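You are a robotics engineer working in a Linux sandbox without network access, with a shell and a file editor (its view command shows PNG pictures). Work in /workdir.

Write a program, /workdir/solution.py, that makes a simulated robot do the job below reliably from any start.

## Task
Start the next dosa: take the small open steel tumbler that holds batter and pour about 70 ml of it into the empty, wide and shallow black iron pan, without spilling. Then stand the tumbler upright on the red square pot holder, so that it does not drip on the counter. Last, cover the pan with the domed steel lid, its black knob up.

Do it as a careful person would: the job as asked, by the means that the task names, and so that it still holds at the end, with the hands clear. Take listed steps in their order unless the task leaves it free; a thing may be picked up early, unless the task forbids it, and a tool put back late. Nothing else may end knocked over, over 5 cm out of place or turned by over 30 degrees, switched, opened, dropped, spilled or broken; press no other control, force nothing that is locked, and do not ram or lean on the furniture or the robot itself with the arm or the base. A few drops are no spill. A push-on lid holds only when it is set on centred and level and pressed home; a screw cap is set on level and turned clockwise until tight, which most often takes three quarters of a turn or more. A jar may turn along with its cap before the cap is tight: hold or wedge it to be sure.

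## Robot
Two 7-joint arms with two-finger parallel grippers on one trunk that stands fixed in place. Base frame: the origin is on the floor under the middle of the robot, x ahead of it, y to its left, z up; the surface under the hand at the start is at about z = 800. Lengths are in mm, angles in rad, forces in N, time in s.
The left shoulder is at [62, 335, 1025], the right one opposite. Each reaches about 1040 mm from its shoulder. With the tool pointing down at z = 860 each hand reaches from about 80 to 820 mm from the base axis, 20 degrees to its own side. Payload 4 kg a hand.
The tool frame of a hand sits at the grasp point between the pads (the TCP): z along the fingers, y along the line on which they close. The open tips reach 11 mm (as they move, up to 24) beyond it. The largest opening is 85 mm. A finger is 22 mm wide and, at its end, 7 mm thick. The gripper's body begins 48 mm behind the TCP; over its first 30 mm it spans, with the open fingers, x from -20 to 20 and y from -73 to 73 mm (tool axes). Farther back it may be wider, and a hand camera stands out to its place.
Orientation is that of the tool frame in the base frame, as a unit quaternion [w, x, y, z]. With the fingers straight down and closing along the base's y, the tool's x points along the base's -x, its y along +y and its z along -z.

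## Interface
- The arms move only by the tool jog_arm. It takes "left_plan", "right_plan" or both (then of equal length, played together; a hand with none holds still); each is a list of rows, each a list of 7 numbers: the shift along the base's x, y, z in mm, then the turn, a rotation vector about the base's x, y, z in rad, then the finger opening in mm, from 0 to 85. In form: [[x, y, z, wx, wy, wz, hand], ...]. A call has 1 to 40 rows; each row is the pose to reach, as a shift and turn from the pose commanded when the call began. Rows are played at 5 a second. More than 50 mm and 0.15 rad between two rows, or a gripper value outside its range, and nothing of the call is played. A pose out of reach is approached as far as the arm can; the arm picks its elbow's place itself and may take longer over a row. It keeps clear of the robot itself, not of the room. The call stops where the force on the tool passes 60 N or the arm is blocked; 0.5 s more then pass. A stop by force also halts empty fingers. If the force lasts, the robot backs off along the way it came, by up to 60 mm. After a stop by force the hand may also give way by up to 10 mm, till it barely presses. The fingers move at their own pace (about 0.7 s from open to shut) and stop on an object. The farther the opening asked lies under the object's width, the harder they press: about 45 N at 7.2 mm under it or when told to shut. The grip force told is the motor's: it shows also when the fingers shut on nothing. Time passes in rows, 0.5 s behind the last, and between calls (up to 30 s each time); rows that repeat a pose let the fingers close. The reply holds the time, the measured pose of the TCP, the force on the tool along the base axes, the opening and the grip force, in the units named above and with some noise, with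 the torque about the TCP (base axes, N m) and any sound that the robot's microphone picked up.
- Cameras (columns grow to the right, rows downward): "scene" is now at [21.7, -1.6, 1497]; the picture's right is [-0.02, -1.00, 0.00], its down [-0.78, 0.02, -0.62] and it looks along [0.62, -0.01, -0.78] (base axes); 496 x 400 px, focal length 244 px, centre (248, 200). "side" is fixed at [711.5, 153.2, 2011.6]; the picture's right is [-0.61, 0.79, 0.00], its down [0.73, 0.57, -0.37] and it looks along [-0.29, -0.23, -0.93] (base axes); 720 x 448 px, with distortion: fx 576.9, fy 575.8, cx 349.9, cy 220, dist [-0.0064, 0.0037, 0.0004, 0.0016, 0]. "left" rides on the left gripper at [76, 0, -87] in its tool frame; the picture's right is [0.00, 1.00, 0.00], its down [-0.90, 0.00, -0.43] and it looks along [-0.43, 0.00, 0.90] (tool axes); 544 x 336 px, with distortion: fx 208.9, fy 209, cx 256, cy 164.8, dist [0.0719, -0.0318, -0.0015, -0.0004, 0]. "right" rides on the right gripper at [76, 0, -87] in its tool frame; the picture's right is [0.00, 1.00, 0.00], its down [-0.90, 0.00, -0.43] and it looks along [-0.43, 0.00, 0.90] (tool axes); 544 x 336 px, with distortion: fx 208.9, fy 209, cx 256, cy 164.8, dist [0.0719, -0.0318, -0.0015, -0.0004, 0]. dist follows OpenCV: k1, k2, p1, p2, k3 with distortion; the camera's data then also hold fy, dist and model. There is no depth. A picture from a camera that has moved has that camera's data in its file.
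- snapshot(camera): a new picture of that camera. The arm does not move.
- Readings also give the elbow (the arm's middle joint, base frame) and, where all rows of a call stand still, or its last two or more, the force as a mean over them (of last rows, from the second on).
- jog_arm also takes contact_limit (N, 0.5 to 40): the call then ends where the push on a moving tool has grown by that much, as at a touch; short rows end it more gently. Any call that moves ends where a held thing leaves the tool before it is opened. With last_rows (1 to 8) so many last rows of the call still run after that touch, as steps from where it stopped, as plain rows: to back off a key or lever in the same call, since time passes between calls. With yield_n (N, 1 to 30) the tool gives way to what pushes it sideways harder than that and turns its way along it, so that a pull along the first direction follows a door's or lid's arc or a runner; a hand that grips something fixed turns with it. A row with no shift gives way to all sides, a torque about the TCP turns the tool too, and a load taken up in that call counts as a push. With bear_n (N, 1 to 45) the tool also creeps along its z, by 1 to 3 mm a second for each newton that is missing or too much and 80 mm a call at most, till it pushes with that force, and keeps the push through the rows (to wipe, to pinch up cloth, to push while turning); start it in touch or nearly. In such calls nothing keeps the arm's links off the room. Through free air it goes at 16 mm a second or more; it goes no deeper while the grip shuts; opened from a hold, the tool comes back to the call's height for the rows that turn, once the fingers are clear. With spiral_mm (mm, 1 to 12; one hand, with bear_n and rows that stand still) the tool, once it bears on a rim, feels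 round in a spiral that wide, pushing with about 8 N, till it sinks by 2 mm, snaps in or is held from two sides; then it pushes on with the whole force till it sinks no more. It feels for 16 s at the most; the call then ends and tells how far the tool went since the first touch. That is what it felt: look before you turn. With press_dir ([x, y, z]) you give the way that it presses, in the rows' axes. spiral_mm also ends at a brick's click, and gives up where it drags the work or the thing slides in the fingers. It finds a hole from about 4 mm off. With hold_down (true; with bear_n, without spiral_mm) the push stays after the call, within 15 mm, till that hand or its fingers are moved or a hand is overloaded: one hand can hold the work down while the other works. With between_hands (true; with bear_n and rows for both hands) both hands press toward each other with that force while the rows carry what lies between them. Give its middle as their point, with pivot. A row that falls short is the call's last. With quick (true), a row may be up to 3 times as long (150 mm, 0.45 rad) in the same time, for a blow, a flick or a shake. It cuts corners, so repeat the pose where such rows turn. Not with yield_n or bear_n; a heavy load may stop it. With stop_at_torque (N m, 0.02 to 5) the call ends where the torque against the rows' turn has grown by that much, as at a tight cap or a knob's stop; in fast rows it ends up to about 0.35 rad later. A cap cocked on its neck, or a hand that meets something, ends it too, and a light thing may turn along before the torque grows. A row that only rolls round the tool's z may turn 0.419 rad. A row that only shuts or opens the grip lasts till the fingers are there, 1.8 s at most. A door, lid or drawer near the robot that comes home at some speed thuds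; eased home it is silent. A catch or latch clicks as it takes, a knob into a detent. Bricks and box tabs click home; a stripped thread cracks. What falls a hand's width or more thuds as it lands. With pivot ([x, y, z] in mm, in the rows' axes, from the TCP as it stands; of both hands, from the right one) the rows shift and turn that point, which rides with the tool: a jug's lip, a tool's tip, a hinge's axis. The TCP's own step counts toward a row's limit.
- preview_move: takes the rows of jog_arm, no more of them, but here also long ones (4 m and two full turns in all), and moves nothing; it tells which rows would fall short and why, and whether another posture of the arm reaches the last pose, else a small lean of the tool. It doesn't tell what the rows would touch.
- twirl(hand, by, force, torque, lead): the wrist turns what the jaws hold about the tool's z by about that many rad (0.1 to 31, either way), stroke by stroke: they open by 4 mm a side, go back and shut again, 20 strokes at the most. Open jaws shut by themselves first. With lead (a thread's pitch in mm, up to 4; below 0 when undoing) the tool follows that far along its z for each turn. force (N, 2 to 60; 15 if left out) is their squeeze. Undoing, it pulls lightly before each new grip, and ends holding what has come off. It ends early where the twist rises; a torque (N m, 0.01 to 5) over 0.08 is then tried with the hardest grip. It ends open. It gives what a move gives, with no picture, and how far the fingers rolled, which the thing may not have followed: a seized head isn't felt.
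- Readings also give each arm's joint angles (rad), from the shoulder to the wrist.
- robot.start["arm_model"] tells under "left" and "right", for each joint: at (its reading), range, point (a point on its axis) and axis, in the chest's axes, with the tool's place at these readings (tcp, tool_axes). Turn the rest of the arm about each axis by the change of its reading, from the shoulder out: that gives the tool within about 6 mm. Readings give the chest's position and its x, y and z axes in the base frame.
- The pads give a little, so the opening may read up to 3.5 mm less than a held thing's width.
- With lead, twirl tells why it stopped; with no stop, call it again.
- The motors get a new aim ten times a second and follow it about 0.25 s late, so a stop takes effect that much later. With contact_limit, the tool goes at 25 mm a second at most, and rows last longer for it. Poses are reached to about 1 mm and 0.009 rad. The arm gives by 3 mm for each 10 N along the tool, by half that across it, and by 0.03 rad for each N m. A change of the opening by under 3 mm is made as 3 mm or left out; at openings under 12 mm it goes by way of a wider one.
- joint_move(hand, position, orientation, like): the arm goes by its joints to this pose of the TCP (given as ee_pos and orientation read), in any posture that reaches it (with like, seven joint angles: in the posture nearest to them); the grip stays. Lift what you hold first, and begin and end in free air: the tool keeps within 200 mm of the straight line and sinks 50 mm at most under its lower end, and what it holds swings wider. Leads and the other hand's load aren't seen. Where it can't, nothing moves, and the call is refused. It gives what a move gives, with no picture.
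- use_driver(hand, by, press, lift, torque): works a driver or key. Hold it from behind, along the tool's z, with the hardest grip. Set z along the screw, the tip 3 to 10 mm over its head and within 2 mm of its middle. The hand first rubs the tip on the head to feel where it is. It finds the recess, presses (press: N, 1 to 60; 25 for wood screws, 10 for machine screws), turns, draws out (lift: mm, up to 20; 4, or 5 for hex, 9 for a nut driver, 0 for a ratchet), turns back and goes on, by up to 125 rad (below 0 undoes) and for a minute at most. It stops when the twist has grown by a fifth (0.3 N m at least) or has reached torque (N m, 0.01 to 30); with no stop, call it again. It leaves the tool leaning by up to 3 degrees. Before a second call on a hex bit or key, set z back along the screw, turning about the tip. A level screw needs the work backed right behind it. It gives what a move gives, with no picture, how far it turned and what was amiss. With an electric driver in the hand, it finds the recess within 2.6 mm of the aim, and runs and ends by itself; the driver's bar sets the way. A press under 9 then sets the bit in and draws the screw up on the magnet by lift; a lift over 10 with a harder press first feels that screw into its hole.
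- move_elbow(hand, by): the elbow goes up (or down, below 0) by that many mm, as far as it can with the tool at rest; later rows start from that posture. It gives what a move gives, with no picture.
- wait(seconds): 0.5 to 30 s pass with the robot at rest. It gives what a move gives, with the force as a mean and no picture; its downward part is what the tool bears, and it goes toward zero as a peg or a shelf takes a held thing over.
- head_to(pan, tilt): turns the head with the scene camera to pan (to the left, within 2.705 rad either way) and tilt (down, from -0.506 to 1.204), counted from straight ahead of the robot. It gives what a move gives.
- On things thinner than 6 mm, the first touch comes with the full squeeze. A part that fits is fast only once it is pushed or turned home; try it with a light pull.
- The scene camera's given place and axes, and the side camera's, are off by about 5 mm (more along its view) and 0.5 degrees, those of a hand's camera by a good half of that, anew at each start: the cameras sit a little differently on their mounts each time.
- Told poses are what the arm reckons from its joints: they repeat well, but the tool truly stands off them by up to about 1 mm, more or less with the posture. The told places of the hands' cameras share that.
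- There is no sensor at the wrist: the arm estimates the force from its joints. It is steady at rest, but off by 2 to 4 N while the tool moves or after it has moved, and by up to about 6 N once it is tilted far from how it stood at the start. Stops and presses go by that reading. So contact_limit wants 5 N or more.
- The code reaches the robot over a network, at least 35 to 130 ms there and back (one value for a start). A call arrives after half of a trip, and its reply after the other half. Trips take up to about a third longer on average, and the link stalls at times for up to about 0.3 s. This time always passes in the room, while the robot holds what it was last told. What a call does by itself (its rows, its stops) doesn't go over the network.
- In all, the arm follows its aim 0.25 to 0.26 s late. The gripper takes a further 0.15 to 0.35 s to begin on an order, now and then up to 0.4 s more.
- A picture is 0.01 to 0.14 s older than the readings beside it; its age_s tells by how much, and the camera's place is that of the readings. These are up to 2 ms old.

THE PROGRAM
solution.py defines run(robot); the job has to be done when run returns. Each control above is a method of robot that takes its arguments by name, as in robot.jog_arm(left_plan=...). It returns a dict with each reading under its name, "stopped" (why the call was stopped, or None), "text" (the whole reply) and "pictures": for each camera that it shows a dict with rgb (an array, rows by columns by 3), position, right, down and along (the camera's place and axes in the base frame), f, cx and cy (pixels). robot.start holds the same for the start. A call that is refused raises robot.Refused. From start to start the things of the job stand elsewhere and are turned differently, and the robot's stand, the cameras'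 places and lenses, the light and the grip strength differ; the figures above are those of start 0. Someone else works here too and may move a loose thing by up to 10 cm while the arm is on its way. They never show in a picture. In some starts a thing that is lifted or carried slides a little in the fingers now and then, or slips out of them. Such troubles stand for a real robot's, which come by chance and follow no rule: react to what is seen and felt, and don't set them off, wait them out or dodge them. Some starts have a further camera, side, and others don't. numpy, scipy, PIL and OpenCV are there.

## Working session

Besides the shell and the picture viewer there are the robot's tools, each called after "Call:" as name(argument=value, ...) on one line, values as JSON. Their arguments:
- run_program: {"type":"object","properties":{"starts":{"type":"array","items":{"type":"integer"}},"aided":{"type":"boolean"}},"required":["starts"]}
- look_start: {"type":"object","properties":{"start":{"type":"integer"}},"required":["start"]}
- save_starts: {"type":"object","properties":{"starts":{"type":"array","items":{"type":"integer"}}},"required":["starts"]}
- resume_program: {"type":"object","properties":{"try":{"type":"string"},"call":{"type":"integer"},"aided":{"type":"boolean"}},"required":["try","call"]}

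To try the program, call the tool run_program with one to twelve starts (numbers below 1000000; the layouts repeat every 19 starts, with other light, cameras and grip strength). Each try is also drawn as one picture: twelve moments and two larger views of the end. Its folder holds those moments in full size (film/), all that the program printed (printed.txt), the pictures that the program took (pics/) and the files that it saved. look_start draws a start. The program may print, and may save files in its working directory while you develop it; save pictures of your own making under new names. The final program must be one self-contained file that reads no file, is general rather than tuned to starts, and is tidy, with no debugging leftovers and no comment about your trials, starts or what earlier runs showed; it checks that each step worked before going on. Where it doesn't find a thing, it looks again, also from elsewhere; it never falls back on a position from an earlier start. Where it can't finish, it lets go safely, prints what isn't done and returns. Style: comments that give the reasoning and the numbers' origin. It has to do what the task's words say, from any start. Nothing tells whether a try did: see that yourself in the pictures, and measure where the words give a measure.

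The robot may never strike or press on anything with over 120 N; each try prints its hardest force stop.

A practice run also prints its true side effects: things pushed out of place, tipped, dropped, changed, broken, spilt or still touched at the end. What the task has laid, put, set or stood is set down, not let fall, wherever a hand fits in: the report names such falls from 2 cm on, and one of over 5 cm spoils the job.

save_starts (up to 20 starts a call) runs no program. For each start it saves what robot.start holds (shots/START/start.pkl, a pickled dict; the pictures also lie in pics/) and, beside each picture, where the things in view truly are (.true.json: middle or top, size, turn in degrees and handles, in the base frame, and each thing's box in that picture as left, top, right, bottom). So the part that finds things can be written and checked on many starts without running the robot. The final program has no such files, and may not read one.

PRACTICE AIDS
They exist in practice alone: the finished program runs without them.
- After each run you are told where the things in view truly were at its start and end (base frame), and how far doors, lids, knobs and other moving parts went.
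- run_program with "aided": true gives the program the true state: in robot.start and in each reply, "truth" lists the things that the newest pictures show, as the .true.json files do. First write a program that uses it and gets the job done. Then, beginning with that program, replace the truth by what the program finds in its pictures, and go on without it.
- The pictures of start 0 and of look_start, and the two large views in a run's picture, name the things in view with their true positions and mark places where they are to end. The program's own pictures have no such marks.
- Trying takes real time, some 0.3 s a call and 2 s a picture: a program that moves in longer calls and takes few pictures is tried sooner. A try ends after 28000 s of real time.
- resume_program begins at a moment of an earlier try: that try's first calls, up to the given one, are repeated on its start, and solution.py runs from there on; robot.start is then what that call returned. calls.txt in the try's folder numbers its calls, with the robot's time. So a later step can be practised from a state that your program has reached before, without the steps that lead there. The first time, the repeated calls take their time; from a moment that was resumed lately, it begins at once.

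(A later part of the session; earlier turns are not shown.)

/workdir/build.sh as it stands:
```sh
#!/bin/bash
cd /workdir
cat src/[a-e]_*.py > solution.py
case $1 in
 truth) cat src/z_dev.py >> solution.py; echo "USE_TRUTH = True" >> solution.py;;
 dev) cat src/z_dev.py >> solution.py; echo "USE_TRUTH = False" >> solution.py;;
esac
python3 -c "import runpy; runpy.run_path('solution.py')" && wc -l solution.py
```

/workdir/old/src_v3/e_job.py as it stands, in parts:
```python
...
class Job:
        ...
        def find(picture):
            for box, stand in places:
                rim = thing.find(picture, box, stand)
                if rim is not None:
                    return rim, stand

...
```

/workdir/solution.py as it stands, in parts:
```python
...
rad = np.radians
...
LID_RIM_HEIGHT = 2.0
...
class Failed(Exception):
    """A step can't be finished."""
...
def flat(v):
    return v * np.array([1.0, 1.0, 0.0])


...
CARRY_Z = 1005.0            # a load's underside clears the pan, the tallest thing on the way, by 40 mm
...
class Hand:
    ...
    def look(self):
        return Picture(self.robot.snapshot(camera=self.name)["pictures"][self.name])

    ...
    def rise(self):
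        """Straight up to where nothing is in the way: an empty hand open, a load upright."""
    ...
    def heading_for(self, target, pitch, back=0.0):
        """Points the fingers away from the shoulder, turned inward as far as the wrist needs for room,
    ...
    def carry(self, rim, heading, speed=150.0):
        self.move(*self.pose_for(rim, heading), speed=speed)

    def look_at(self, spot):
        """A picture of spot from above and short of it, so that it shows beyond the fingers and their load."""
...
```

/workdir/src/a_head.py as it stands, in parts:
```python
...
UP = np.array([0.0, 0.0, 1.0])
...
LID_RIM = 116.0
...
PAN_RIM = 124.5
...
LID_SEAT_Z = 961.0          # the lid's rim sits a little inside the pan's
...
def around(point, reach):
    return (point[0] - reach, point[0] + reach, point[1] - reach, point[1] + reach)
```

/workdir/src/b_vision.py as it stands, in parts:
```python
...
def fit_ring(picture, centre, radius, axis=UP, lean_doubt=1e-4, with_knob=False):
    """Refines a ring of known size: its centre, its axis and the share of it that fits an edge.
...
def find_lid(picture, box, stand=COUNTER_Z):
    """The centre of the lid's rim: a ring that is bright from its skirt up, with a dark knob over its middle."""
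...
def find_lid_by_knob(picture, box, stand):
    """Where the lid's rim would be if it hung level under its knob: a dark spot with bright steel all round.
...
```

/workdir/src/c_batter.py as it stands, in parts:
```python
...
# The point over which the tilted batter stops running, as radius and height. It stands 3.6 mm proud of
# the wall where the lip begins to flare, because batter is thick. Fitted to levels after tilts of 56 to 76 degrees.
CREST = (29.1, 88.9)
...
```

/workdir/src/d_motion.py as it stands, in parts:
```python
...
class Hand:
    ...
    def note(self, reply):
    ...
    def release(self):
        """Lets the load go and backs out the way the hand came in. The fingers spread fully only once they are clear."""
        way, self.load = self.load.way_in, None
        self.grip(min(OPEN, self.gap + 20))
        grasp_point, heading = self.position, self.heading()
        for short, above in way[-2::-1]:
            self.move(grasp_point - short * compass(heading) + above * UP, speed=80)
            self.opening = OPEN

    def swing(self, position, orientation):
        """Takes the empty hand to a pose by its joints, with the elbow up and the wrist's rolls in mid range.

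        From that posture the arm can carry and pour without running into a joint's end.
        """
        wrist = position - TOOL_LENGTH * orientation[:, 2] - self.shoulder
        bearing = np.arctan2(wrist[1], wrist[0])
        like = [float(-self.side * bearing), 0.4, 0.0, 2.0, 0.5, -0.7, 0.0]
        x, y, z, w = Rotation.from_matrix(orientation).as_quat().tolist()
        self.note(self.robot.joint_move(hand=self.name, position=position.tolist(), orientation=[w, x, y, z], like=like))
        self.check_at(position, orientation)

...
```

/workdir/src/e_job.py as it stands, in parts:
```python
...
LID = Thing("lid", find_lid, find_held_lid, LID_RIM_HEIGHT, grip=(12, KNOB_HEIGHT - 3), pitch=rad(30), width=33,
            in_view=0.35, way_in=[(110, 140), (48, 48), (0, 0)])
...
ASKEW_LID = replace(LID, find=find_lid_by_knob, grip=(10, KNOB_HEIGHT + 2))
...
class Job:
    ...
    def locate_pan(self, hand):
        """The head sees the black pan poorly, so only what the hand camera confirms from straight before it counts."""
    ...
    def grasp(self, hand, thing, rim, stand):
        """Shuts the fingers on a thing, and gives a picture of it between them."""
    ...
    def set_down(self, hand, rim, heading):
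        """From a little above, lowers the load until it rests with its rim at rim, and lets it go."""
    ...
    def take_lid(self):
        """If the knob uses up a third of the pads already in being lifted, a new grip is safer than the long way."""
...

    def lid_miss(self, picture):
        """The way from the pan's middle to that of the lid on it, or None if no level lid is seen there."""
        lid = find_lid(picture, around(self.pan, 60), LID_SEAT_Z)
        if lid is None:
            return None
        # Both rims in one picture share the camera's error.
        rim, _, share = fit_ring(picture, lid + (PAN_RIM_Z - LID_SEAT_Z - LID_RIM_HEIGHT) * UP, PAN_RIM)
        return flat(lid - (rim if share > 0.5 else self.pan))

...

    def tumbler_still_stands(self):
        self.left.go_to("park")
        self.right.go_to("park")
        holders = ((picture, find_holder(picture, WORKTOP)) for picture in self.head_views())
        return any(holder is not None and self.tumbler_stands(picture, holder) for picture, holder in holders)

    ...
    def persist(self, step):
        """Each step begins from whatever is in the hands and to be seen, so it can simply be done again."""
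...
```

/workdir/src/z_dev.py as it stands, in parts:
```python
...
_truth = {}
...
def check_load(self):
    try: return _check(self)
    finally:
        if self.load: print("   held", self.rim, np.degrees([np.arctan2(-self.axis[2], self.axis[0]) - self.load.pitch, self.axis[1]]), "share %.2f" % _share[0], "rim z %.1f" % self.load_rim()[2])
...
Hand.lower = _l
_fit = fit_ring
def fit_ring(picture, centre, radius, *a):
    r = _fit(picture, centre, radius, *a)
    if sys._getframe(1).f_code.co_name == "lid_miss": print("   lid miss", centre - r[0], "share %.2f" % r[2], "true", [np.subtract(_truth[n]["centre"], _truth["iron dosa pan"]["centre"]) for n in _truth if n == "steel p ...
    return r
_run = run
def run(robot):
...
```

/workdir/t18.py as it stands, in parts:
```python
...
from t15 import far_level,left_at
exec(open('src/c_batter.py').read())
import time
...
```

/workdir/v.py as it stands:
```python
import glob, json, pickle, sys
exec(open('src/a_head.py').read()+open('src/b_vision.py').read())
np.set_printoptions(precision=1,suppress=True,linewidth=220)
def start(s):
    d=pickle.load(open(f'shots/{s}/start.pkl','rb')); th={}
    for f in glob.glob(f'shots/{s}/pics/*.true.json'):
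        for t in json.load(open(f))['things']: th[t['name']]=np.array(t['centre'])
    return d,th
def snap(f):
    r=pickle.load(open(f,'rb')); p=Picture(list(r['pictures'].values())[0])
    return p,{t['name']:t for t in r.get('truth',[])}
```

View /workdir/viz/seat.png

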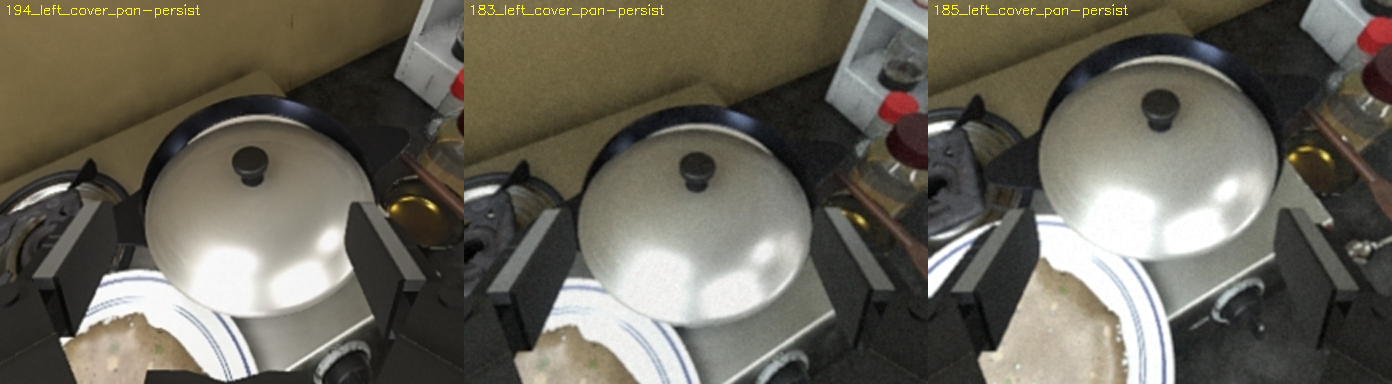

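```bash
cd /workdir && cat > t27.py <<'EOF'
from v import *
fs=sorted(glob.glob('runs/0[12]*_start*/snap_*_left_cover_pan*')+glob.glob('runs/015_start14/snap_1[1-5]1_left_close*')+glob.glob('runs/015_start18/snap_119*'))
for f in fs:
    p,th=snap(f)
    t=th.get('steel pan lid'); q=th.get('iron dosa pan')
    if not t or not q: continue
    pan=np.array([*q['centre'][:2],965.])
    lid=find_lid(p,around(pan,60),LID_SEAT_Z)
    s='%-22s T%2d %-12s'%(f[5:25],t['tilt'],(t['centre']-pan)[:2])
    if lid is None: print(s,'None'); continue
    e=lid+2*UP; rim,_,sh=fit_ring(p,e,PAN_RIM)
    k=find_lid_by_knob(p,around(lid,40),lid[2]-2)
    c,ax,sh2=fit_ring(p,lid,LID_RIM,UP,0.03,True)
    print(s,'miss %.1f z%.1f sh %.2f'%(np.linalg.norm((e-rim)[:2]),(e-rim)[2],sh),'| knob',None if k is None else '%.1f'%np.linalg.norm((k-lid)[:2]),'| lean %.1f sh %.2f'%(np.degrees(np.arccos(ax[2])),sh2))
EOF
python3 t27.py | sort -k2,2 | cut -c5-
```

```text
start10/snap_111   T 1 [ 1. -1.]    miss 1.1 z2.7 sh 0.72 | knob 2.5 | lean 1.1 sh 0.89
start11/snap_111   T 0 [ 0. -1.]    miss 0.9 z2.7 sh 0.69 | knob 1.1 | lean 0.4 sh 0.92
start12/snap_107   T 1 [ 1. -1.]    miss 0.8 z3.1 sh 0.69 | knob 1.1 | lean 0.8 sh 0.92
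start13/snap_111   T 1 [ 1. -2.]    miss 2.6 z3.0 sh 0.67 | knob 4.5 | lean 1.6 sh 0.96
start16/snap_111   T 0 [ 1. -1.]    miss 0.6 z2.8 sh 0.69 | knob 2.5 | lean 0.6 sh 0.91
start9/snap_111_   T 1 [ 0. -1.]    miss 1.4 z2.6 sh 0.72 | knob 1.1 | lean 0.8 sh 0.92
start17/snap_112   T 1 [ 1. -1.]    miss 2.0 z3.2 sh 0.69 | knob 3.2 | lean 1.2 sh 0.96
start18/snap_119   T 3 [-1.  3.]    miss 6.1 z1.1 sh 0.68 | knob 2.7 | lean 2.5 sh 0.88
start18/snap_145   T 1 [-1. -1.]    miss 3.5 z3.6 sh 0.67 | knob 2.2 | lean 1.3 sh 0.85
start19/snap_112   T 1 [ 2. -1.]    miss 1.8 z3.8 sh 0.66 | knob 2.5 | lean 1.1 sh 0.96
start20/snap_132   T 2 [ 2. -3.]    miss 3.7 z4.8 sh 0.63 | knob 3.2 | lean 1.6 sh 0.90
start14/snap_113   T 1 [ 1. -1.]    miss 0.9 z3.5 sh 0.74 | knob 2.5 | lean 0.5 sh 0.88
start18/snap_114   T 0 [ 0. -1.]    miss 1.1 z4.5 sh 0.75 | knob 1.1 | lean 0.4 sh 0.88
start21/snap_110   T 1 [1. 0.]      miss 1.2 z3.1 sh 0.72 | knob 2.5 | lean 0.8 sh 0.91
start22/snap_114   T 0 [0. 0.]      miss 1.3 z2.6 sh 0.73 | knob 1.1 | lean 0.5 sh 0.88
start23/snap_146   T 1 [ 1. -1.]    miss 1.0 z2.0 sh 0.68 | knob 1.1 | lean 0.7 sh 0.88
start24/snap_114   T 1 [ 1. -1.]    miss 1.4 z3.3 sh 0.68 | knob 3.2 | lean 1.0 sh 0.97
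start25/snap_112   T 1 [0. 1.]      miss 2.6 z4.0 sh 0.78 | knob 2.7 | lean 0.8 sh 0.95
start26/snap_114   T 0 [ 1. -1.]    miss 0.7 z4.2 sh 0.69 | knob 2.5 | lean 0.4 sh 0.91
start27/snap_146   T 1 [ 0. -1.]    miss 1.4 z1.8 sh 0.69 | knob 1.1 | lean 0.5 sh 0.92
start28/snap_114   T 1 [-1.  1.]    miss 2.5 z2.9 sh 0.71 | knob 0.7 | lean 0.9 sh 0.90
start29/snap_114   T 2 [ 2. -2.]    miss 3.1 z7.5 sh 0.62 | knob 5.3 | lean 2.0 sh 0.93
start30/snap_114   T 1 [-1. -1.]    miss 2.7 z4.6 sh 0.68 | knob 2.2 | lean 0.9 sh 0.93
start31/snap_114   T 2 [ 2. -2.]    miss 3.0 z8.6 sh 0.63 | knob 3.2 | lean 1.4 sh 0.98
start32/snap_146   T 0 [ 0. -1.]    miss 1.2 z2.6 sh 0.75 | knob 1.1 | lean 0.8 sh 0.89
start33/snap_112   T 1 [ 1. -1.]    miss 1.3 z3.9 sh 0.63 | knob 3.2 | lean 1.2 sh 0.97
start34/snap_218   T 3 [ 4. -2.]    miss 5.8 z5.5 sh 0.59 | knob 5.9 | lean 2.5 sh 0.96
start35/snap_157   T 1 [2. 0.]      miss 2.5 z3.6 sh 0.77 | knob 2.5 | lean 1.1 sh 0.90
start36/snap_114   T 1 [ 2. -1.]    miss 2.5 z3.1 sh 0.74 | knob 2.5 | lean 1.1 sh 0.96
start23/snap_043   T 1 [1. 0.]      miss 1.1 z2.2 sh 0.70 | knob 1.1 | lean 0.6 sh 0.88
start32/snap_059   T 0 [0. 0.]      miss 1.0 z2.1 sh 0.75 | knob 1.1 | lean 0.3 sh 0.94
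start34/snap_114   T 2 [ 4. -1.]    miss 4.5 z7.3 sh 0.66 | knob 4.0 | lean 1.7 sh 0.96
start37/snap_194   T 9 [-12.   5.]  miss 3.5 z14.6 sh 0.58 | knob 11.7 | lean 6.3 sh 0.54
start47/snap_183   T 9 [-11.   8.]  miss 2.9 z18.6 sh 0.45 | knob 12.7 | lean 1.2 sh 0.60
start47/snap_185   T 9 [-11.   8.]  miss 5.4 z19.7 sh 0.52 | knob 13.8 | lean 7.2 sh 0.60
start14/snap_111   T10 [-22.  14.]  miss 7.6 z17.9 sh 0.45 | knob 7.4 | lean 4.2 sh 0.58
start14/snap_121   T10 [-22.  14.]  miss 8.2 z16.5 sh 0.51 | knob 7.1 | lean 6.1 sh 0.53
start14/snap_131   T10 [-22.  14.]  miss 8.8 z17.2 sh 0.47 | knob 5.6 | lean 4.2 sh 0.51
start14/snap_141   T10 [-22.  14.]  miss 9.3 z20.5 sh 0.46 | knob 5.9 | lean 4.1 sh 0.55
start14/snap_151   T10 [-22.  14.]  miss 9.8 z25.2 sh 0.50 | knob 5.9 | lean 4.0 sh 0.59
```

```bash
cd /workdir && cp solution.py old/inject_022.py && python3 - <<'EOF'
s=open('src/e_job.py').read()
old=s[s.index('    def lid_miss(self'):s.index('    def tumbler_still_stands')]
s=s.replace(old,'''    def lid_sits(self, picture):
        """Off centre, the lid dips into the pan by 0.7 degrees a mm, so a level lid is a centred one.

        One that dips far has a part of its rim sunk in the batter, and fits badly.
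        """
        lid = find_lid(picture, around(self.pan, 30), LID_SEAT_Z)
        if lid is None:
            return False
        _, axis, share = fit_ring(picture, lid, LID_RIM, lean_doubt=0.03, with_knob=True)
        return share > 0.72 and axis @ UP > np.cos(rad(5))

    def cover_pan(self):
        hand = self.left
        if self.lid_carried and not hand.load:
            picture = hand.look_at(self.pan)
            if self.lid_sits(picture):
                return
            askew = ASKEW_LID.find(picture, around(self.pan, 100), LID_SEAT_Z)
            if askew is not None:
                self.grasp(hand, ASKEW_LID, askew, LID_SEAT_Z)
        if not hand.load:
            self.take_lid()
        self.lid_carried = True
        hand.rise()
        hand.check_load()
        pan = flat(self.locate_pan(hand))
        hand.check_load()
        heading = hand.heading_for(pan, LID.pitch)
        hand.carry(pan + (CARRY_Z + LID_RIM_HEIGHT) * UP, heading)
        self.set_down(hand, pan + (LID_SEAT_Z + LID_RIM_HEIGHT) * UP, heading)
        if not self.lid_sits(hand.look()):
            raise Failed("the lid doesn't sit well on the pan")

''')
import re
s=re.sub(r'LID_PLAY = .*\n','',s)
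s=re.sub(r'        self.lid_aim = .*\n','',s)
open('src/e_job.py','w').write(s)
s=open('src/z_dev.py').read()
a=s.index('_fit = fit_ring'); b=s.index('_run = run')
s=s[:a]+'''_fit = fit_ring
def fit_ring(picture, centre, radius, *a, **k):
    r = _fit(picture, centre, radius, *a, **k)
    if sys._getframe(1).f_code.co_name == "lid_sits": print("   lid lean %.1f share %.2f" % (np.degrees(np.arccos(r[1][2])), r[2]), "true", [(np.subtract(_truth[n]["centre"], _truth["iron dosa pan"]["centre"]), _truth[n]["tilt"]) for n in _truth if n == "steel pan lid"])
    return r
'''+s[b:]
open('src/z_dev.py','w').write(s)
EOF
./build.sh dev; cat >> solution.py <<'EOF'
def _run(robot):
    job = Job(robot)
    job.left.place = "work"; job.right.place = "park"
    job.pan = np.array([*np.add(_truth["iron dosa pan"]["centre"][:2], [3, -3]), 965.0]) if "iron dosa pan" in _truth else np.array([779, -79, 965.0])
    job.lid_carried = True
    job.persist(job.cover_pan)
    print("Done: lid")
EOF
grep -n "" runs/022_start47/calls.txt | sed -n '182,184p'
```

```text
1094 solution.py
182:182 357.1 s jog_arm
183:183 357.2 s snapshot
184:184 359.7 s joint_move
```

Call:
resume_program(try="022_start47", call=183, aided=true)

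```text
start 47: the program ran to its end; ended at 395 s after 24 calls; force stops 0; side effects: none; picture: runs/023_start47/film.png
truly, at the start (base frame, mm): steel tumbler middle [346.0, -61.0, 848.0], turned 20.0 degrees; iron dosa pan middle [829.0, -79.0, 954.0], turned -101.0 degrees; pot holder middle [352.0, 203.0, 806.0], turned 175.0 degrees; steel pan lid middle [356.0, -272.0, 832.0], turned -175.0 degrees; middle burner knob middle [638.0, 157.0, 881.0], turned to 0.0 degrees (shut 0.0, open 170.0)
truly, at the end (base frame, mm): steel tumbler middle [348.0, 225.0, 858.0], turned 10.0 degrees; iron dosa pan middle [829.0, -79.0, 954.0], turned -101.0 degrees; pot holder middle [352.0, 203.0, 806.0], turned 175.0 degrees; steel pan lid middle [830.0, -78.0, 993.0], turned -128.0 degrees; low pan support middle [828.0, -74.0, 925.0], turned -45.0 degrees; drip tray middle [828.0, -74.0, 905.0], turned -70.0 degrees; dinner plate middle [700.0, 128.0, 922.0], turned -90.0 degrees; ragi dosa middle [701.0, 130.0, 916.0], its own corners [[670.0, 221.0, 917.0], [607.0, 120.0, 911.0], [711.0, 37.0, 914.0], [795.0, 132.0, 916.0]], 100% lying open; right burner knob middle [638.0, -75.0, 881.0], turned to 0.0 degrees (shut 0.0, open 170.0); square trivet middle [891.0, 160.0, 945.0], turned -94.0 degrees; tall pan support middle [902.0, 157.0, 927.0], turned -47.0 degrees; burner head middle [902.0, 157.0, 913.0], turned -90.0 degrees; drip tray middle [902.0, 157.0, 905.0], turned -70.0 degrees; wooden spatula middle [736.0, -294.0, 869.0], turned -178.0 degrees; lid middle [771.0, -363.0, 940.0], turned -72.0 degrees; steel oil bowl middle [738.0, -266.0, 831.0], turned -90.0 degrees
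truly, parts that move: middle burner knob turns from 0 (shut) to 170 (open) degrees: 0 at the start, 0 to 0 on the way, 0 at the end; right burner knob turns from 0 (shut) to 170 (open) degrees: 0 at the start, 0 to 0 on the way, 0 at the end; left pot cupboard door turns from 0 (shut) to 108 (open) degrees: 0 at the start, 0 to 0 on the way, 0 at the end; left burner knob turns from 0 (shut) to 170 (open) degrees: 0 at the start, 0 to 0 on the way, 0 at the end; right pot cupboard door turns from 0 (shut) to 108 (open) degrees: 0 at the start, 0 to 0 on the way, 0 at the end
Done: lid
```

Call:
resume_program(try="015_start14", call=104, aided=true)

```text
start 14: the program ran to its end; ended at 248 s after 24 calls; force stops 0; side effects: none; picture: runs/024_start14/film.png
truly, at the start (base frame, mm): steel tumbler middle [255.0, 182.0, 848.0], turned -107.0 degrees; iron dosa pan middle [779.0, -79.0, 954.0], turned -101.0 degrees; pot holder middle [449.0, 251.0, 806.0], turned -96.0 degrees; steel pan lid middle [319.0, -98.0, 832.0], turned -84.0 degrees; right burner knob middle [588.0, -75.0, 881.0], turned to 0.0 degrees (shut 0.0, open 170.0); dinner plate middle [650.0, 128.0, 922.0], turned -90.0 degrees; ragi dosa middle [651.0, 131.0, 916.0], its own corners [[620.0, 221.0, 917.0], [557.0, 120.0, 911.0], [661.0, 37.0, 914.0], [745.0, 132.0, 916.0]], 100% lying open; oil spoon middle [565.0, -300.0, 807.0], turned 82.0 degrees
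truly, at the end (base frame, mm): steel tumbler middle [439.0, 255.0, 858.0], turned -136.0 degrees; iron dosa pan middle [779.0, -79.0, 954.0], turned -101.0 degrees; pot holder middle [449.0, 251.0, 806.0], turned -96.0 degrees; steel pan lid middle [780.0, -80.0, 993.0], turned -20.0 degrees; low pan support middle [778.0, -74.0, 925.0], turned -45.0 degrees; drip tray middle [778.0, -74.0, 905.0], turned -70.0 degrees; dinner plate middle [650.0, 128.0, 922.0], turned -90.0 degrees; ragi dosa middle [651.0, 131.0, 916.0], its own corners [[620.0, 221.0, 917.0], [557.0, 120.0, 911.0], [661.0, 37.0, 914.0], [745.0, 132.0, 916.0]], 100% lying open; right burner knob middle [588.0, -75.0, 881.0], turned to 0.0 degrees (shut 0.0, open 170.0); square trivet middle [841.0, 160.0, 945.0], turned -94.0 degrees; tall pan support middle [852.0, 157.0, 927.0], turned -47.0 degrees; burner head middle [852.0, 157.0, 913.0], turned -90.0 degrees; drip tray middle [852.0, 157.0, 905.0], turned -70.0 degrees; wooden spatula middle [686.0, -294.0, 869.0], turned -178.0 degrees; lid middle [721.0, -363.0, 940.0], turned -72.0 degrees; steel oil bowl middle [688.0, -266.0, 831.0], turned -90.0 degrees
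truly, parts that move: right burner knob turns from 0 (shut) to 170 (open) degrees: 0 at the start, 0 to 0 on the way, 0 at the end; left burner knob turns from 0 (shut) to 170 (open) degrees: 0 at the start, 0 to 0 on the way, 0 at the end; left pot cupboard door turns from 0 (shut) to 108 (open) degrees: 0 at the start, 0 to 0 on the way, 0 at the end
Done: lid
```

```bash
cd /workdir && cp -r src old/src_v4 && ./build.sh && awk 'length>120{print FILENAME": "FNR": "length}' src/[a-e]*.py; python3 -m pyflakes solution.py 2>&1 | head; python3 - <<'EOF'
import ast,re,collections
s=open('/workdir/solution.py').read(); t=ast.parse(s)
names=[n.name for n in ast.walk(t) if isinstance(n,(ast.FunctionDef,ast.ClassDef))]
for n in t.body:
    if isinstance(n,ast.Assign):
        for x in ast.walk(n.targets[0]):
            if isinstance(x,ast.Name): names.append(x.id)
    if isinstance(n,(ast.Import,ast.ImportFrom)): names+=[a.asname or a.name for a in n.names]
print([n for n in set(names) if len(re.findall(r'\b'+n+r'\b',s))<2])
EOF
grep -n -i -E "open\(|truth|start [0-9]|trial|debug|pickle" solution.py; sed -n '/^class Job/,$p' src/e_job.py | sed -n '1,16p;60,215p'
```

```text
1004 solution.py
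src/d_motion.py: 110: 121
src/d_motion.py: 127: 121
python3.13: No module named pyflakes
['run']
class Job:
    def __init__(self, robot):
        self.robot = robot
        self.left, self.right = Hand(robot, "left"), Hand(robot, "right")
        self.at_first = None        # the batter in the tumbler before any was poured
        self.expected = None        # and what should be in it now
        self.taken_from = None      # the load's rim and the hand's heading where it was taken
        self.sight_error = 0.0      # how much too high the hand camera saw the load while it still stood there
        self.pan = None
        self.lid_carried = False    # from then on the lid may be on the pan

    # ------------------------------------------------------------------ finding

    def head_view(self):
        return Picture(self.robot.snapshot(camera="scene")["pictures"]["scene"])

        hand.go_to("work")
        stop = 0
        for _ in range(TRIES * len(thing.way_in)):
            rim = flat(rim) + (stand + thing.rim_height) * UP
            if stop == 0:
                hand.rise()
                heading = hand.heading_for(rim, thing.pitch, back=thing.way_in[0][0])
                hand.swing(thing.grasp_point(rim, heading, thing.way_in[0]), tilted(heading, thing.pitch))
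            else:
                hand.move(thing.grasp_point(rim, heading, thing.way_in[stop]), tilted(heading, thing.pitch), speed=60)
            seen = thing.find(hand.look(), around(rim, 130), stand)
            if seen is None:
                raise Failed(f"the {thing.name} is out of the hand's sight")
            # The head's aim is good to 25 mm. Closer in, the open fingers have 5 mm to spare.
            stop = stop + 1 if np.linalg.norm(flat(seen - rim)) < (5 if stop else 25) else 0
            rim = flat(seen) + rim[2] * UP
            if stop == len(thing.way_in):
                return rim, heading
        raise Failed(f"the {thing.name} doesn't stay in its place")

    def grasp(self, hand, thing, rim, stand):
        """Shuts the fingers on a thing, and gives a picture of it between them."""
        self.taken_from = rim, _ = self.close_in(hand, thing, rim, stand)
        hand.grip(SHUT)
        if abs(hand.gap - thing.width) > 6:
            raise Failed(f"the fingers missed the {thing.name}")
        picture = hand.look()
        seen = thing.find(picture, around(rim, 30), stand)
        if seen is None:        # the shut fingers hide a part of it
            seen = rim
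        hand.load = thing
        hand.rim, hand.axis = hand.orientation.T @ (seen - hand.position), hand.orientation.T @ UP
        self.sight_error = seen[2] - rim[2]
        return picture

    def set_down(self, hand, rim, heading):
        """From a little above, lowers the load until it rests with its rim at rim, and lets it go."""
        rim = rim + self.sight_error * UP
        hand.check_load()
        height = 25.0
        # A stop above the place comes from a slide on the way down or a quirk of the force reading. A true one recurs.
        for allowance in (5, 5, 9, 13):
            hand.carry(rim + (height + 5) * UP, heading, speed=60)
            touched = hand.lower(height + 5 + 8)
            hand.check_load()
            height = hand.load_rim()[2] - rim[2]
            if touched and height < allowance:
                return hand.release()
            if height < -5:
                raise Failed(f"nothing bears the {hand.load.name} where it should stand")
        raise Failed(f"something is in the way under the {hand.load.name}")

    def carry_back(self, hand):
        """Brings the load to 45 mm over the place where it was taken."""
        rim, heading = self.taken_from
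        hand.rise()
        for height in (hand.load_rim()[2], rim[2] + 45):
            hand.carry(flat(rim) + height * UP, heading)

    def put_back(self, hand):
        self.carry_back(hand)
        self.set_down(hand, *self.taken_from)

    # ------------------------------------------------------------------ the steps

    def take_tumbler(self):
        hand = self.right
        if not hand.load:
            rim, stand = self.locate(hand, TUMBLER), COUNTER_Z
            # The head can't see heights to the holder's thickness, but it can see whether the tumbler is within it.
            holder = find_holder(self.head_view(), around(rim, 100))
            if holder is not None and np.linalg.norm(flat(rim - holder)) < HOLDER_SIDE / 2:
                stand = HOLDER_TOP
            picture = self.grasp(hand, TUMBLER, rim, stand)
            if self.at_first is None:
                self.expected = volume_at(level_on_far_wall(picture, hand.load_rim(), UP))
            hand.rise()
        hand.check_load()

    def batter_left(self, spout):
        """The middle one of three estimates, any one of which may be misled."""
        self.right.wait(3)          # for the batter to settle
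        picture, rim, axis = spout.steady()
        # With the rim over 52 mm above the grasp point, the near wall begins to hide the batter.
        # Before the first pour there has to be room left for a slide.
        if self.right.rim @ self.right.axis > (42 if self.at_first is None else 52):
            if self.at_first is None:
                self.put_back(self.right)
            else:               # once poured from, it would drip on the counter
                self.persist(self.stand_tumbler)
            raise Failed("the tumbler had ridden up in the fingers and needs a new grip")
        readings = [volume_at(read(picture, rim, axis)) for read in (level_on_far_wall, level_by_outline)]
        return np.median([self.expected, *readings])

    def pour(self):
        self.take_tumbler()
        spout = Spout(self.right, self.locate_pan(self.right))
        spout.approach()
        left = self.batter_left(spout)
        self.at_first = self.at_first or left
        extra = 0.0                 # how much more tilt this batter takes than the model says
        for _ in range(TRIES):
            poured = self.at_first - left
            if poured > AMOUNT - CLOSE_ENOUGH:
                print(f"Poured about {poured:.0f} ml.")
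                return
            self.expected = max(0.0, self.at_first - (FIRST_POUR if poured < FIRST_POUR - 10 else AMOUNT))
            spout.pour(tilt_that_leaves(left), tilt_that_leaves(self.expected) + extra)
            left = self.batter_left(spout)
            extra += np.clip(tilt_that_leaves(self.expected) - tilt_that_leaves(left), -rad(2), rad(2))
        raise Failed(f"only {self.at_first - left:.0f} ml came out")

    def stand_tumbler(self):
        hand = self.right
        self.take_tumbler()
        holder = self.search_worktop(hand, "pot holder", lambda picture: find_holder(picture, WORKTOP))
        heading = hand.heading_for(holder, TUMBLER.pitch, back=TUMBLER.way_in[0][0])
        for foot in (CARRY_Z, HOLDER_TOP + 45):
            hand.carry(flat(holder) + (foot + TUMBLER_HEIGHT) * UP, heading)
            seen = find_holder(self.head_view(), WORKTOP)
            if seen is not None and np.linalg.norm(seen - holder) > 20:
                raise Failed("the pot holder has been moved")
        self.set_down(hand, holder + TUMBLER_HEIGHT * UP, heading)
        if not self.tumbler_stands(hand.look(), holder):
            raise Failed("the tumbler doesn't stand well on the pot holder")

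    @staticmethod
    def tumbler_stands(picture, holder):
        """Within 40 mm of the holder's middle, the whole foot is on it. Only an upright tumbler is found at all."""
        rim = find_tumbler(picture, around(holder, 60), HOLDER_TOP)
        seen = find_holder(picture, around(holder, 100))
        return rim is not None and np.linalg.norm(flat(rim - (holder if seen is None else seen))) < 40

    def take_lid(self):
        """If the knob uses up a third of the pads already in being lifted, a new grip is safer than the long way."""
        hand = self.left
        self.grasp(hand, LID, self.locate(hand, LID), COUNTER_Z)
        gripped = hand.rim
        hand.rise()
        hand.check_load()
        if np.linalg.norm(hand.rim - gripped) > 6:
            print("Gripping the lid anew, since it slid in the fingers.")
            self.put_back(hand)
            self.grasp(hand, LID, self.taken_from[0], COUNTER_Z)

    def lid_sits(self, picture):
        """Off centre, the lid dips into the pan by 0.7 degrees a mm, so a level lid is a centred one.

        One that dips far has a part of its rim sunk in the batter, and fits badly.
        """
        lid = find_lid(picture, around(self.pan, 30), LID_SEAT_Z)
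        if lid is None:
            return False
        _, axis, share = fit_ring(picture, lid, LID_RIM, lean_doubt=0.03, with_knob=True)
        return share > 0.72 and axis @ UP > np.cos(rad(5))
```

```bash
cd /workdir && sed -n '110p;127p' src/d_motion.py && python3 - <<'EOF'
s=open('src/d_motion.py').read()
s=s.replace('"""Lets the load go and backs out the way the hand came in. The fingers spread fully only once they are clear."""','"""Lets the load go and backs out the way the hand came in. The fingers spread fully only once clear."""')
s=s.replace('''        self.note(self.robot.joint_move(hand=self.name, position=position.tolist(), orientation=[w, x, y, z], like=like))
''','''        reply = self.robot.joint_move(hand=self.name, position=position.tolist(), orientation=[w, x, y, z], like=like)
        self.note(reply)
''')
open('src/d_motion.py','w').write(s)
s=open('src/c_batter.py').read()
s=s.replace("because batter is thick. Fitted to levels after tilts of 56 to 76 degrees.","because batter is thick. Calibrated for tilts of 56 to 76 degrees.")
open('src/c_batter.py','w').write(s)
EOF
./build.sh && awk 'length>120{print FNR": "length}' solution.py; md5sum solution.py
```

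```text
        """Lets the load go and backs out the way the hand came in. The fingers spread fully only once they are clear."""
        self.note(self.robot.joint_move(hand=self.name, position=position.tolist(), orientation=[w, x, y, z], like=like))
1005 solution.py
fac96a2dfc3e79353c2d937005f77ddb  solution.py
```

Call:
run_program(starts=[100,101,102,103,104,105,106,107,108,109])

```text
start 100: the program ran to its end; ended at 224 s after 118 calls; force stops 0; side effects: none; picture: runs/025_start100/film.png
truly, at the start (base frame, mm): steel tumbler middle [454.0, 161.0, 848.0], turned 112.0 degrees; iron dosa pan middle [829.0, -29.0, 954.0], turned -101.0 degrees; pot holder middle [396.0, 472.0, 806.0], turned -82.0 degrees; steel pan lid middle [344.0, -69.0, 832.0], turned 175.0 degrees; right burner knob middle [638.0, -24.0, 881.0], turned to 0.0 degrees (shut 0.0, open 170.0)
truly, at the end (base frame, mm): steel tumbler middle [398.0, 485.0, 858.0], turned 102.0 degrees; iron dosa pan middle [829.0, -29.0, 954.0], turned -101.0 degrees; pot holder middle [396.0, 470.0, 806.0], turned -82.0 degrees; steel pan lid middle [830.0, -29.0, 993.0], turned -114.0 degrees
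truly, parts that move: right burner knob turns from 0 (shut) to 170 (open) degrees: 0 at the start, 0 to 0 on the way, 0 at the end; middle burner knob turns from 0 (shut) to 170 (open) degrees: 0 at the start, 0 to 0 on the way, 0 at the end; left burner knob turns from 0 (shut) to 170 (open) degrees: 0 at the start, 0 to 0 on the way, 0 at the end; left pot cupboard door turns from 0 (shut) to 108 (open) degrees: 0 at the start, 0 to 0 on the way, 0 at the end
Poured about 70 ml.
Done: the batter is poured, the tumbler stands on the pot holder and the pan is covered.

start 101: the program ran to its end; ended at 224 s after 118 calls; force stops 0; side effects: none; picture: runs/025_start101/film.png
truly, at the start (base frame, mm): steel tumbler middle [354.0, -15.0, 848.0], turned -4.0 degrees; iron dosa pan middle [829.0, -79.0, 954.0], turned -101.0 degrees; pot holder middle [329.0, 291.0, 806.0], turned 2.0 degrees; steel pan lid middle [348.0, -304.0, 832.0], turned -8.0 degrees; right burner knob middle [638.0, -74.0, 881.0], turned to 0.0 degrees (shut 0.0, open 170.0); middle burner knob middle [638.0, 157.0, 881.0], turned to 0.0 degrees (shut 0.0, open 170.0); tongs middle [565.0, -375.0, 815.0], turned -87.0 degrees; dinner plate middle [699.0, 128.0, 922.0], turned -90.0 degrees; oil spoon middle [615.0, -300.0, 807.0], turned 82.0 degrees; ragi dosa middle [701.0, 131.0, 916.0], its own corners [[670.0, 221.0, 917.0], [607.0, 120.0, 911.0], [711.0, 37.0, 914.0], [795.0, 132.0, 916.0]], 100% lying open
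truly, at the end (base frame, mm): steel tumbler middle [320.0, 276.0, 858.0], turned -18.0 degrees; iron dosa pan middle [829.0, -79.0, 954.0], turned -101.0 degrees; pot holder middle [329.0, 290.0, 806.0], turned 2.0 degrees; steel pan lid middle [830.0, -78.0, 993.0], turned 34.0 degrees
truly, parts that move: right burner knob turns from 0 (shut) to 170 (open) degrees: 0 at the start, 0 to 0 on the way, 0 at the end; middle burner knob turns from 0 (shut) to 170 (open) degrees: 0 at the start, 0 to 0 on the way, 0 at the end; left pot cupboard door turns from 0 (shut) to 108 (open) degrees: 0 at the start, 0 to 0 on the way, 0 at the end; left burner knob turns from 0 (shut) to 170 (open) degrees: 0 at the start, 0 to 0 on the way, 0 at the end; right pot cupboard door turns from 0 (shut) to 108 (open) degrees: 0 at the start, 0 to 0 on the way, 0 at the end
solution.py:393: RuntimeWarning: Mean of empty slice.
  return sharpness(edge[in_view]).mean()
  ret = ret.dtype.type(ret / rcount)
Poured about 95 ml.
Done: the batter is poured, the tumbler stands on the pot holder and the pan is covered.

start 102: the program ran to its end; ended at 228 s after 118 calls; force stops 0; side effects: none; picture: runs/025_start102/film.png
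truly, at the start (base frame, mm): steel tumbler middle [333.0, 92.0, 848.0], turned -1.0 degrees; iron dosa pan middle [779.0, -129.0, 954.0], turned -101.0 degrees; pot holder middle [426.0, 302.0, 806.0], turned -88.0 degrees; steel pan lid middle [335.0, -320.0, 832.0], turned -95.0 degrees; dinner plate middle [649.0, 78.0, 922.0], turned -90.0 degrees; ragi dosa middle [651.0, 81.0, 916.0], its own corners [[620.0, 171.0, 917.0], [557.0, 70.0, 911.0], [661.0, -13.0, 914.0], [745.0, 82.0, 916.0]], 100% lying open; right burner knob middle [588.0, -124.0, 881.0], turned to 0.0 degrees (shut 0.0, open 170.0); left burner knob middle [588.0, 333.0, 881.0], turned to 0.0 degrees (shut 0.0, open 170.0)
truly, at the end (base frame, mm): steel tumbler middle [417.0, 296.0, 859.0], turned -42.0 degrees; iron dosa pan middle [779.0, -129.0, 954.0], turned -101.0 degrees; pot holder middle [426.0, 302.0, 806.0], turned -88.0 degrees; steel pan lid middle [780.0, -129.0, 993.0], turned -60.0 degrees; lid middle [690.0, -545.0, 1079.0], turned 180.0 degrees; paprika jar middle [690.0, -545.0, 1045.0], turned 180.0 degrees
truly, parts that move: right burner knob turns from 0 (shut) to 170 (open) degrees: 0 at the start, 0 to 0 on the way, 0 at the end; left burner knob turns from 0 (shut) to 170 (open) degrees: 0 at the start, 0 to 0 on the way, 0 at the end; middle burner knob turns from 0 (shut) to 170 (open) degrees: 0 at the start, 0 to 0 on the way, 0 at the end; right pot cupboard door turns from 0 (shut) to 108 (open) degrees: 0 at the start, 0 to 0 on the way, 0 at the end
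Poured about 70 ml.
Done: the batter is poured, the tumbler stands on the pot holder and the pan is covered.

start 103: the program ran to its end; ended at 229 s after 119 calls; force stops 0; side effects: none; picture: runs/025_start103/film.png
truly, at the start (base frame, mm): steel tumbler middle [380.0, 20.0, 848.0], turned -139.0 degrees; iron dosa pan middle [829.0, -129.0, 954.0], turned -101.0 degrees; pot holder middle [463.0, 373.0, 806.0], turned 141.0 degrees; steel pan lid middle [364.0, -360.0, 832.0], turned 159.0 degrees; middle burner knob middle [638.0, 107.0, 881.0], turned to 0.0 degrees (shut 0.0, open 170.0); dinner plate middle [700.0, 78.0, 922.0], turned -90.0 degrees; ragi dosa middle [701.0, 80.0, 916.0], its own corners [[670.0, 171.0, 917.0], [607.0, 70.0, 911.0], [711.0, -13.0, 914.0], [795.0, 82.0, 916.0]], 100% lying open; right burner knob middle [638.0, -125.0, 881.0], turned to 0.0 degrees (shut 0.0, open 170.0)
truly, at the end (base frame, mm): steel tumbler middle [469.0, 389.0, 858.0], turned -170.0 degrees; iron dosa pan middle [829.0, -129.0, 954.0], turned -101.0 degrees; pot holder middle [462.0, 372.0, 806.0], turned 141.0 degrees; steel pan lid middle [831.0, -129.0, 993.0], turned -166.0 degrees
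truly, parts that move: middle burner knob turns from 0 (shut) to 170 (open) degrees: 0 at the start, 0 to 0 on the way, 0 at the end; right burner knob turns from 0 (shut) to 170 (open) degrees: 0 at the start, 0 to 0 on the way, 0 at the end; left burner knob turns from 0 (shut) to 170 (open) degrees: 0 at the start, 0 to 0 on the way, 0 at the end; left pot cupboard door turns from 0 (shut) to 108 (open) degrees: 0 at the start, 0 to 0 on the way, 0 at the end; right pot cupboard door turns from 0 (shut) to 108 (open) degrees: 0 at the start, 0 to 0 on the way, 0 at the end
Poured about 70 ml.
Done: the batter is poured, the tumbler stands on the pot holder and the pan is covered.

start 104: the program ran to its end; ended at 217 s after 118 calls; force stops 0; side effects: none; picture: runs/025_start104/film.png
truly, at the start (base frame, mm): steel tumbler middle [346.0, -61.0, 848.0], turned 20.0 degrees; iron dosa pan middle [829.0, -79.0, 954.0], turned -101.0 degrees; pot holder middle [352.0, 203.0, 806.0], turned 175.0 degrees; steel pan lid middle [356.0, -272.0, 832.0], turned -175.0 degrees; middle burner knob middle [638.0, 157.0, 881.0], turned to 0.0 degrees (shut 0.0, open 170.0); dinner plate middle [699.0, 128.0, 922.0], turned -90.0 degrees; ragi dosa middle [701.0, 131.0, 916.0], its own corners [[670.0, 221.0, 917.0], [607.0, 120.0, 911.0], [711.0, 37.0, 914.0], [795.0, 132.0, 916.0]], 100% lying open
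truly, at the end (base frame, mm): steel tumbler middle [356.0, 215.0, 858.0], turned 11.0 degrees; iron dosa pan middle [829.0, -79.0, 954.0], turned -101.0 degrees; pot holder middle [352.0, 203.0, 806.0], turned 175.0 degrees; steel pan lid middle [830.0, -80.0, 993.0], turned -127.0 degrees
truly, parts that move: middle burner knob turns from 0 (shut) to 170 (open) degrees: 0 at the start, 0 to 0 on the way, 0 at the end; right burner knob turns from 0 (shut) to 170 (open) degrees: 0 at the start, 0 to 0 on the way, 0 at the end; left pot cupboard door turns from 0 (shut) to 108 (open) degrees: 0 at the start, 0 to 0 on the way, 0 at the end; left burner knob turns from 0 (shut) to 170 (open) degrees: 0 at the start, 0 to 0 on the way, 0 at the end; right pot cupboard door turns from 0 (shut) to 108 (open) degrees: 0 at the start, 0 to 0 on the way, 0 at the end
Poured about 70 ml.
Done: the batter is poured, the tumbler stands on the pot holder and the pan is covered.

start 105: the program ran to its end; ended at 229 s after 118 calls; force stops 0; side effects: none; picture: runs/025_start105/film.png
truly, at the start (base frame, mm): steel tumbler middle [236.0, 47.0, 848.0], turned -164.0 degrees; iron dosa pan middle [779.0, -79.0, 954.0], turned -101.0 degrees; pot holder middle [316.0, 372.0, 806.0], turned -5.0 degrees; steel pan lid middle [336.0, -154.0, 832.0], turned -82.0 degrees; right burner knob middle [588.0, -75.0, 881.0], turned to 0.0 degrees (shut 0.0, open 170.0); dinner plate middle [650.0, 128.0, 922.0], turned -90.0 degrees; ragi dosa middle [651.0, 131.0, 916.0], its own corners [[620.0, 221.0, 917.0], [557.0, 120.0, 911.0], [661.0, 37.0, 914.0], [745.0, 132.0, 916.0]], 100% lying open; left burner knob middle [588.0, 383.0, 881.0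], turned to 0.0 degrees (shut 0.0, open 170.0)
truly, at the end (base frame, mm): steel tumbler middle [304.0, 361.0, 858.0], turned 150.0 degrees; iron dosa pan middle [779.0, -79.0, 954.0], turned -101.0 degrees; pot holder middle [317.0, 372.0, 806.0], turned -5.0 degrees; steel pan lid middle [777.0, -78.0, 993.0], turned -17.0 degrees; lid middle [690.0, -495.0, 1079.0], turned 180.0 degrees
truly, parts that move: right burner knob turns from 0 (shut) to 170 (open) degrees: 0 at the start, 0 to 0 on the way, 0 at the end; left burner knob turns from 0 (shut) to 170 (open) degrees: 0 at the start, 0 to 0 on the way, 0 at the end; middle burner knob turns from 0 (shut) to 170 (open) degrees: 0 at the start, 0 to 0 on the way, 0 at the end; left pot cupboard door turns from 0 (shut) to 108 (open) degrees: 0 at the start, 0 to 0 on the way, 0 at the end
Poured about 70 ml.
Done: the batter is poured, the tumbler stands on the pot holder and the pan is covered.

start 106: the program ran to its end; ended at 231 s after 114 calls; force stops 0; side effects: none; picture: runs/025_start106/film.png
truly, at the start (base frame, mm): steel tumbler middle [299.0, 33.0, 848.0], turned -141.0 degrees; iron dosa pan middle [779.0, -79.0, 954.0], turned -101.0 degrees; pot holder middle [432.0, 445.0, 806.0], turned 150.0 degrees; steel pan lid middle [342.0, -221.0, 832.0], turned -92.0 degrees; right burner knob middle [588.0, -75.0, 881.0], turned to 0.0 degrees (shut 0.0, open 170.0); dinner plate middle [650.0, 128.0, 922.0], turned -90.0 degrees; ragi dosa middle [651.0, 131.0, 916.0], its own corners [[620.0, 221.0, 917.0], [557.0, 120.0, 911.0], [661.0, 37.0, 914.0], [745.0, 132.0, 916.0]], 100% lying open; left burner knob middle [588.0, 383.0, 881.0], turned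 to 0.0 degrees (shut 0.0, open 170.0)
truly, at the end (base frame, mm): steel tumbler middle [433.0, 454.0, 858.0], turned 168.0 degrees; iron dosa pan middle [779.0, -79.0, 954.0], turned -101.0 degrees; pot holder middle [432.0, 445.0, 806.0], turned 150.0 degrees; steel pan lid middle [781.0, -81.0, 993.0], turned -35.0 degrees; lid middle [690.0, -495.0, 1079.0], turned 180.0 degrees
truly, parts that move: right burner knob turns from 0 (shut) to 170 (open) degrees: 0 at the start, 0 to 0 on the way, 0 at the end; left burner knob turns from 0 (shut) to 170 (open) degrees: 0 at the start, 0 to 0 on the way, 0 at the end; middle burner knob turns from 0 (shut) to 170 (open) degrees: 0 at the start, 0 to 0 on the way, 0 at the end; left pot cupboard door turns from 0 (shut) to 108 (open) degrees: 0 at the start, 0 to 0 on the way, 0 at the end; right pot cupboard door turns from 0 (shut) to 108 (open) degrees: 0 at the start, 0 to 0 on the way, 0 at the end
Poured about 70 ml.
Done: the batter is poured, the tumbler stands on the pot holder and the pan is covered.

start 107: the program ran to its end; ended at 226 s after 118 calls; force stops 0; side effects: none; picture: runs/025_start107/film.png
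truly, at the start (base frame, mm): steel tumbler middle [284.0, 94.0, 848.0], turned -159.0 degrees; iron dosa pan middle [779.0, -29.0, 954.0], turned -101.0 degrees; pot holder middle [346.0, 288.0, 806.0], turned -18.0 degrees; steel pan lid middle [346.0, -107.0, 832.0], turned 178.0 degrees; right burner knob middle [588.0, -25.0, 881.0], turned to 0.0 degrees (shut 0.0, open 170.0); dinner plate middle [650.0, 178.0, 922.0], turned -90.0 degrees; ragi dosa middle [651.0, 181.0, 916.0], its own corners [[620.0, 271.0, 917.0], [558.0, 170.0, 911.0], [661.0, 87.0, 914.0], [745.0, 182.0, 916.0]], 100% lying open; oil spoon middle [565.0, -250.0, 807.0], turned 82.0 degrees; tongs middle [515.0, -325.0, 815.0], turned -87.0 degrees
truly, at the end (base frame, mm): steel tumbler middle [345.0, 277.0, 858.0], turned -179.0 degrees; iron dosa pan middle [779.0, -29.0, 954.0], turned -101.0 degrees; pot holder middle [346.0, 288.0, 806.0], turned -18.0 degrees; steel pan lid middle [780.0, -29.0, 993.0], turned -113.0 degrees; lid middle [690.0, -445.0, 1079.0], turned 180.0 degrees
truly, parts that move: right burner knob turns from 0 (shut) to 170 (open) degrees: 0 at the start, 0 to 0 on the way, 0 at the end; middle burner knob turns from 0 (shut) to 170 (open) degrees: 0 at the start, 0 to 0 on the way, 0 at the end; left pot cupboard door turns from 0 (shut) to 108 (open) degrees: 0 at the start, 0 to 0 on the way, 0 at the end; left burner knob turns from 0 (shut) to 170 (open) degrees: 0 at the start, 0 to 0 on the way, 0 at the end
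Poured about 70 ml.
Done: the batter is poured, the tumbler stands on the pot holder and the pan is covered.

start 108: the program ran to its end; ended at 260 s after 134 calls; force stops 0; side effects: none; picture: runs/025_start108/film.png
truly, at the start (base frame, mm): steel tumbler middle [280.0, 201.0, 848.0], turned -127.0 degrees; iron dosa pan middle [779.0, -79.0, 954.0], turned -101.0 degrees; pot holder middle [361.0, 373.0, 806.0], turned -4.0 degrees; steel pan lid middle [321.0, -197.0, 832.0], turned 16.0 degrees; right burner knob middle [588.0, -74.0, 881.0], turned to 0.0 degrees (shut 0.0, open 170.0); dinner plate middle [649.0, 128.0, 922.0], turned -90.0 degrees; ragi dosa middle [651.0, 131.0, 916.0], its own corners [[620.0, 221.0, 917.0], [557.0, 120.0, 911.0], [661.0, 37.0, 914.0], [745.0, 132.0, 916.0]], 100% lying open; left burner knob middle [588.0, 383.0, 881.0], turned to 0.0 degrees (shut 0.0, open 170.0)
truly, at the end (base frame, mm): steel tumbler middle [361.0, 360.0, 858.0], turned -165.0 degrees; iron dosa pan middle [779.0, -79.0, 954.0], turned -101.0 degrees; pot holder middle [361.0, 373.0, 806.0], turned -4.0 degrees; steel pan lid middle [781.0, -76.0, 993.0], turned 81.0 degrees; lid middle [690.0, -495.0, 1079.0], turned 180.0 degrees
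truly, parts that move: right burner knob turns from 0 (shut) to 170 (open) degrees: 0 at the start, 0 to 0 on the way, 0 at the end; left burner knob turns from 0 (shut) to 170 (open) degrees: 0 at the start, 0 to 0 on the way, 0 at the end; middle burner knob turns from 0 (shut) to 170 (open) degrees: 0 at the start, 0 to 0 on the way, 0 at the end; left pot cupboard door turns from 0 (shut) to 108 (open) degrees: 0 at the start, 0 to 0 on the way, 0 at the end; right pot cupboard door turns from 0 (shut) to 108 (open) degrees: 0 at the start, 0 to 0 on the way, 0 at the end
Poured about 75 ml.
Done: the batter is poured, the tumbler stands on the pot holder and the pan is covered.

start 109: the program ran to its end; ended at 225 s after 118 calls; force stops 0; side effects: none; picture: runs/025_start109/film.png
truly, at the start (base frame, mm): steel tumbler middle [255.0, 182.0, 848.0], turned -107.0 degrees; iron dosa pan middle [779.0, -79.0, 954.0], turned -101.0 degrees; pot holder middle [449.0, 251.0, 806.0], turned -96.0 degrees; steel pan lid middle [319.0, -98.0, 832.0], turned -84.0 degrees; right burner knob middle [588.0, -75.0, 881.0], turned to 0.0 degrees (shut 0.0, open 170.0); dinner plate middle [650.0, 128.0, 922.0], turned -90.0 degrees; ragi dosa middle [651.0, 131.0, 916.0], its own corners [[620.0, 221.0, 917.0], [557.0, 120.0, 911.0], [661.0, 37.0, 914.0], [745.0, 132.0, 916.0]], 100% lying open; left burner knob middle [588.0, 383.0, 881.0], turned to 0.0 degrees (shut 0.0, open 170.0)
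truly, at the end (base frame, mm): steel tumbler middle [431.0, 254.0, 858.0], turned -141.0 degrees; iron dosa pan middle [779.0, -79.0, 954.0], turned -101.0 degrees; pot holder middle [449.0, 249.0, 806.0], turned -96.0 degrees; steel pan lid middle [780.0, -82.0, 993.0], turned -14.0 degrees; lid middle [690.0, -495.0, 1079.0], turned 180.0 degrees
truly, parts that move: right burner knob turns from 0 (shut) to 170 (open) degrees: 0 at the start, 0 to 0 on the way, 0 at the end; left burner knob turns from 0 (shut) to 170 (open) degrees: 0 at the start, 0 to 0 on the way, 0 at the end; middle burner knob turns from 0 (shut) to 170 (open) degrees: 0 at the start, 0 to 0 on the way, 0 at the end; left pot cupboard door turns from 0 (shut) to 108 (open) degrees: 0 at the start, 0 to 0 on the way, 0 at the end
Poured about 70 ml.
Done: the batter is poured, the tumbler stands on the pot holder and the pan is covered.
```

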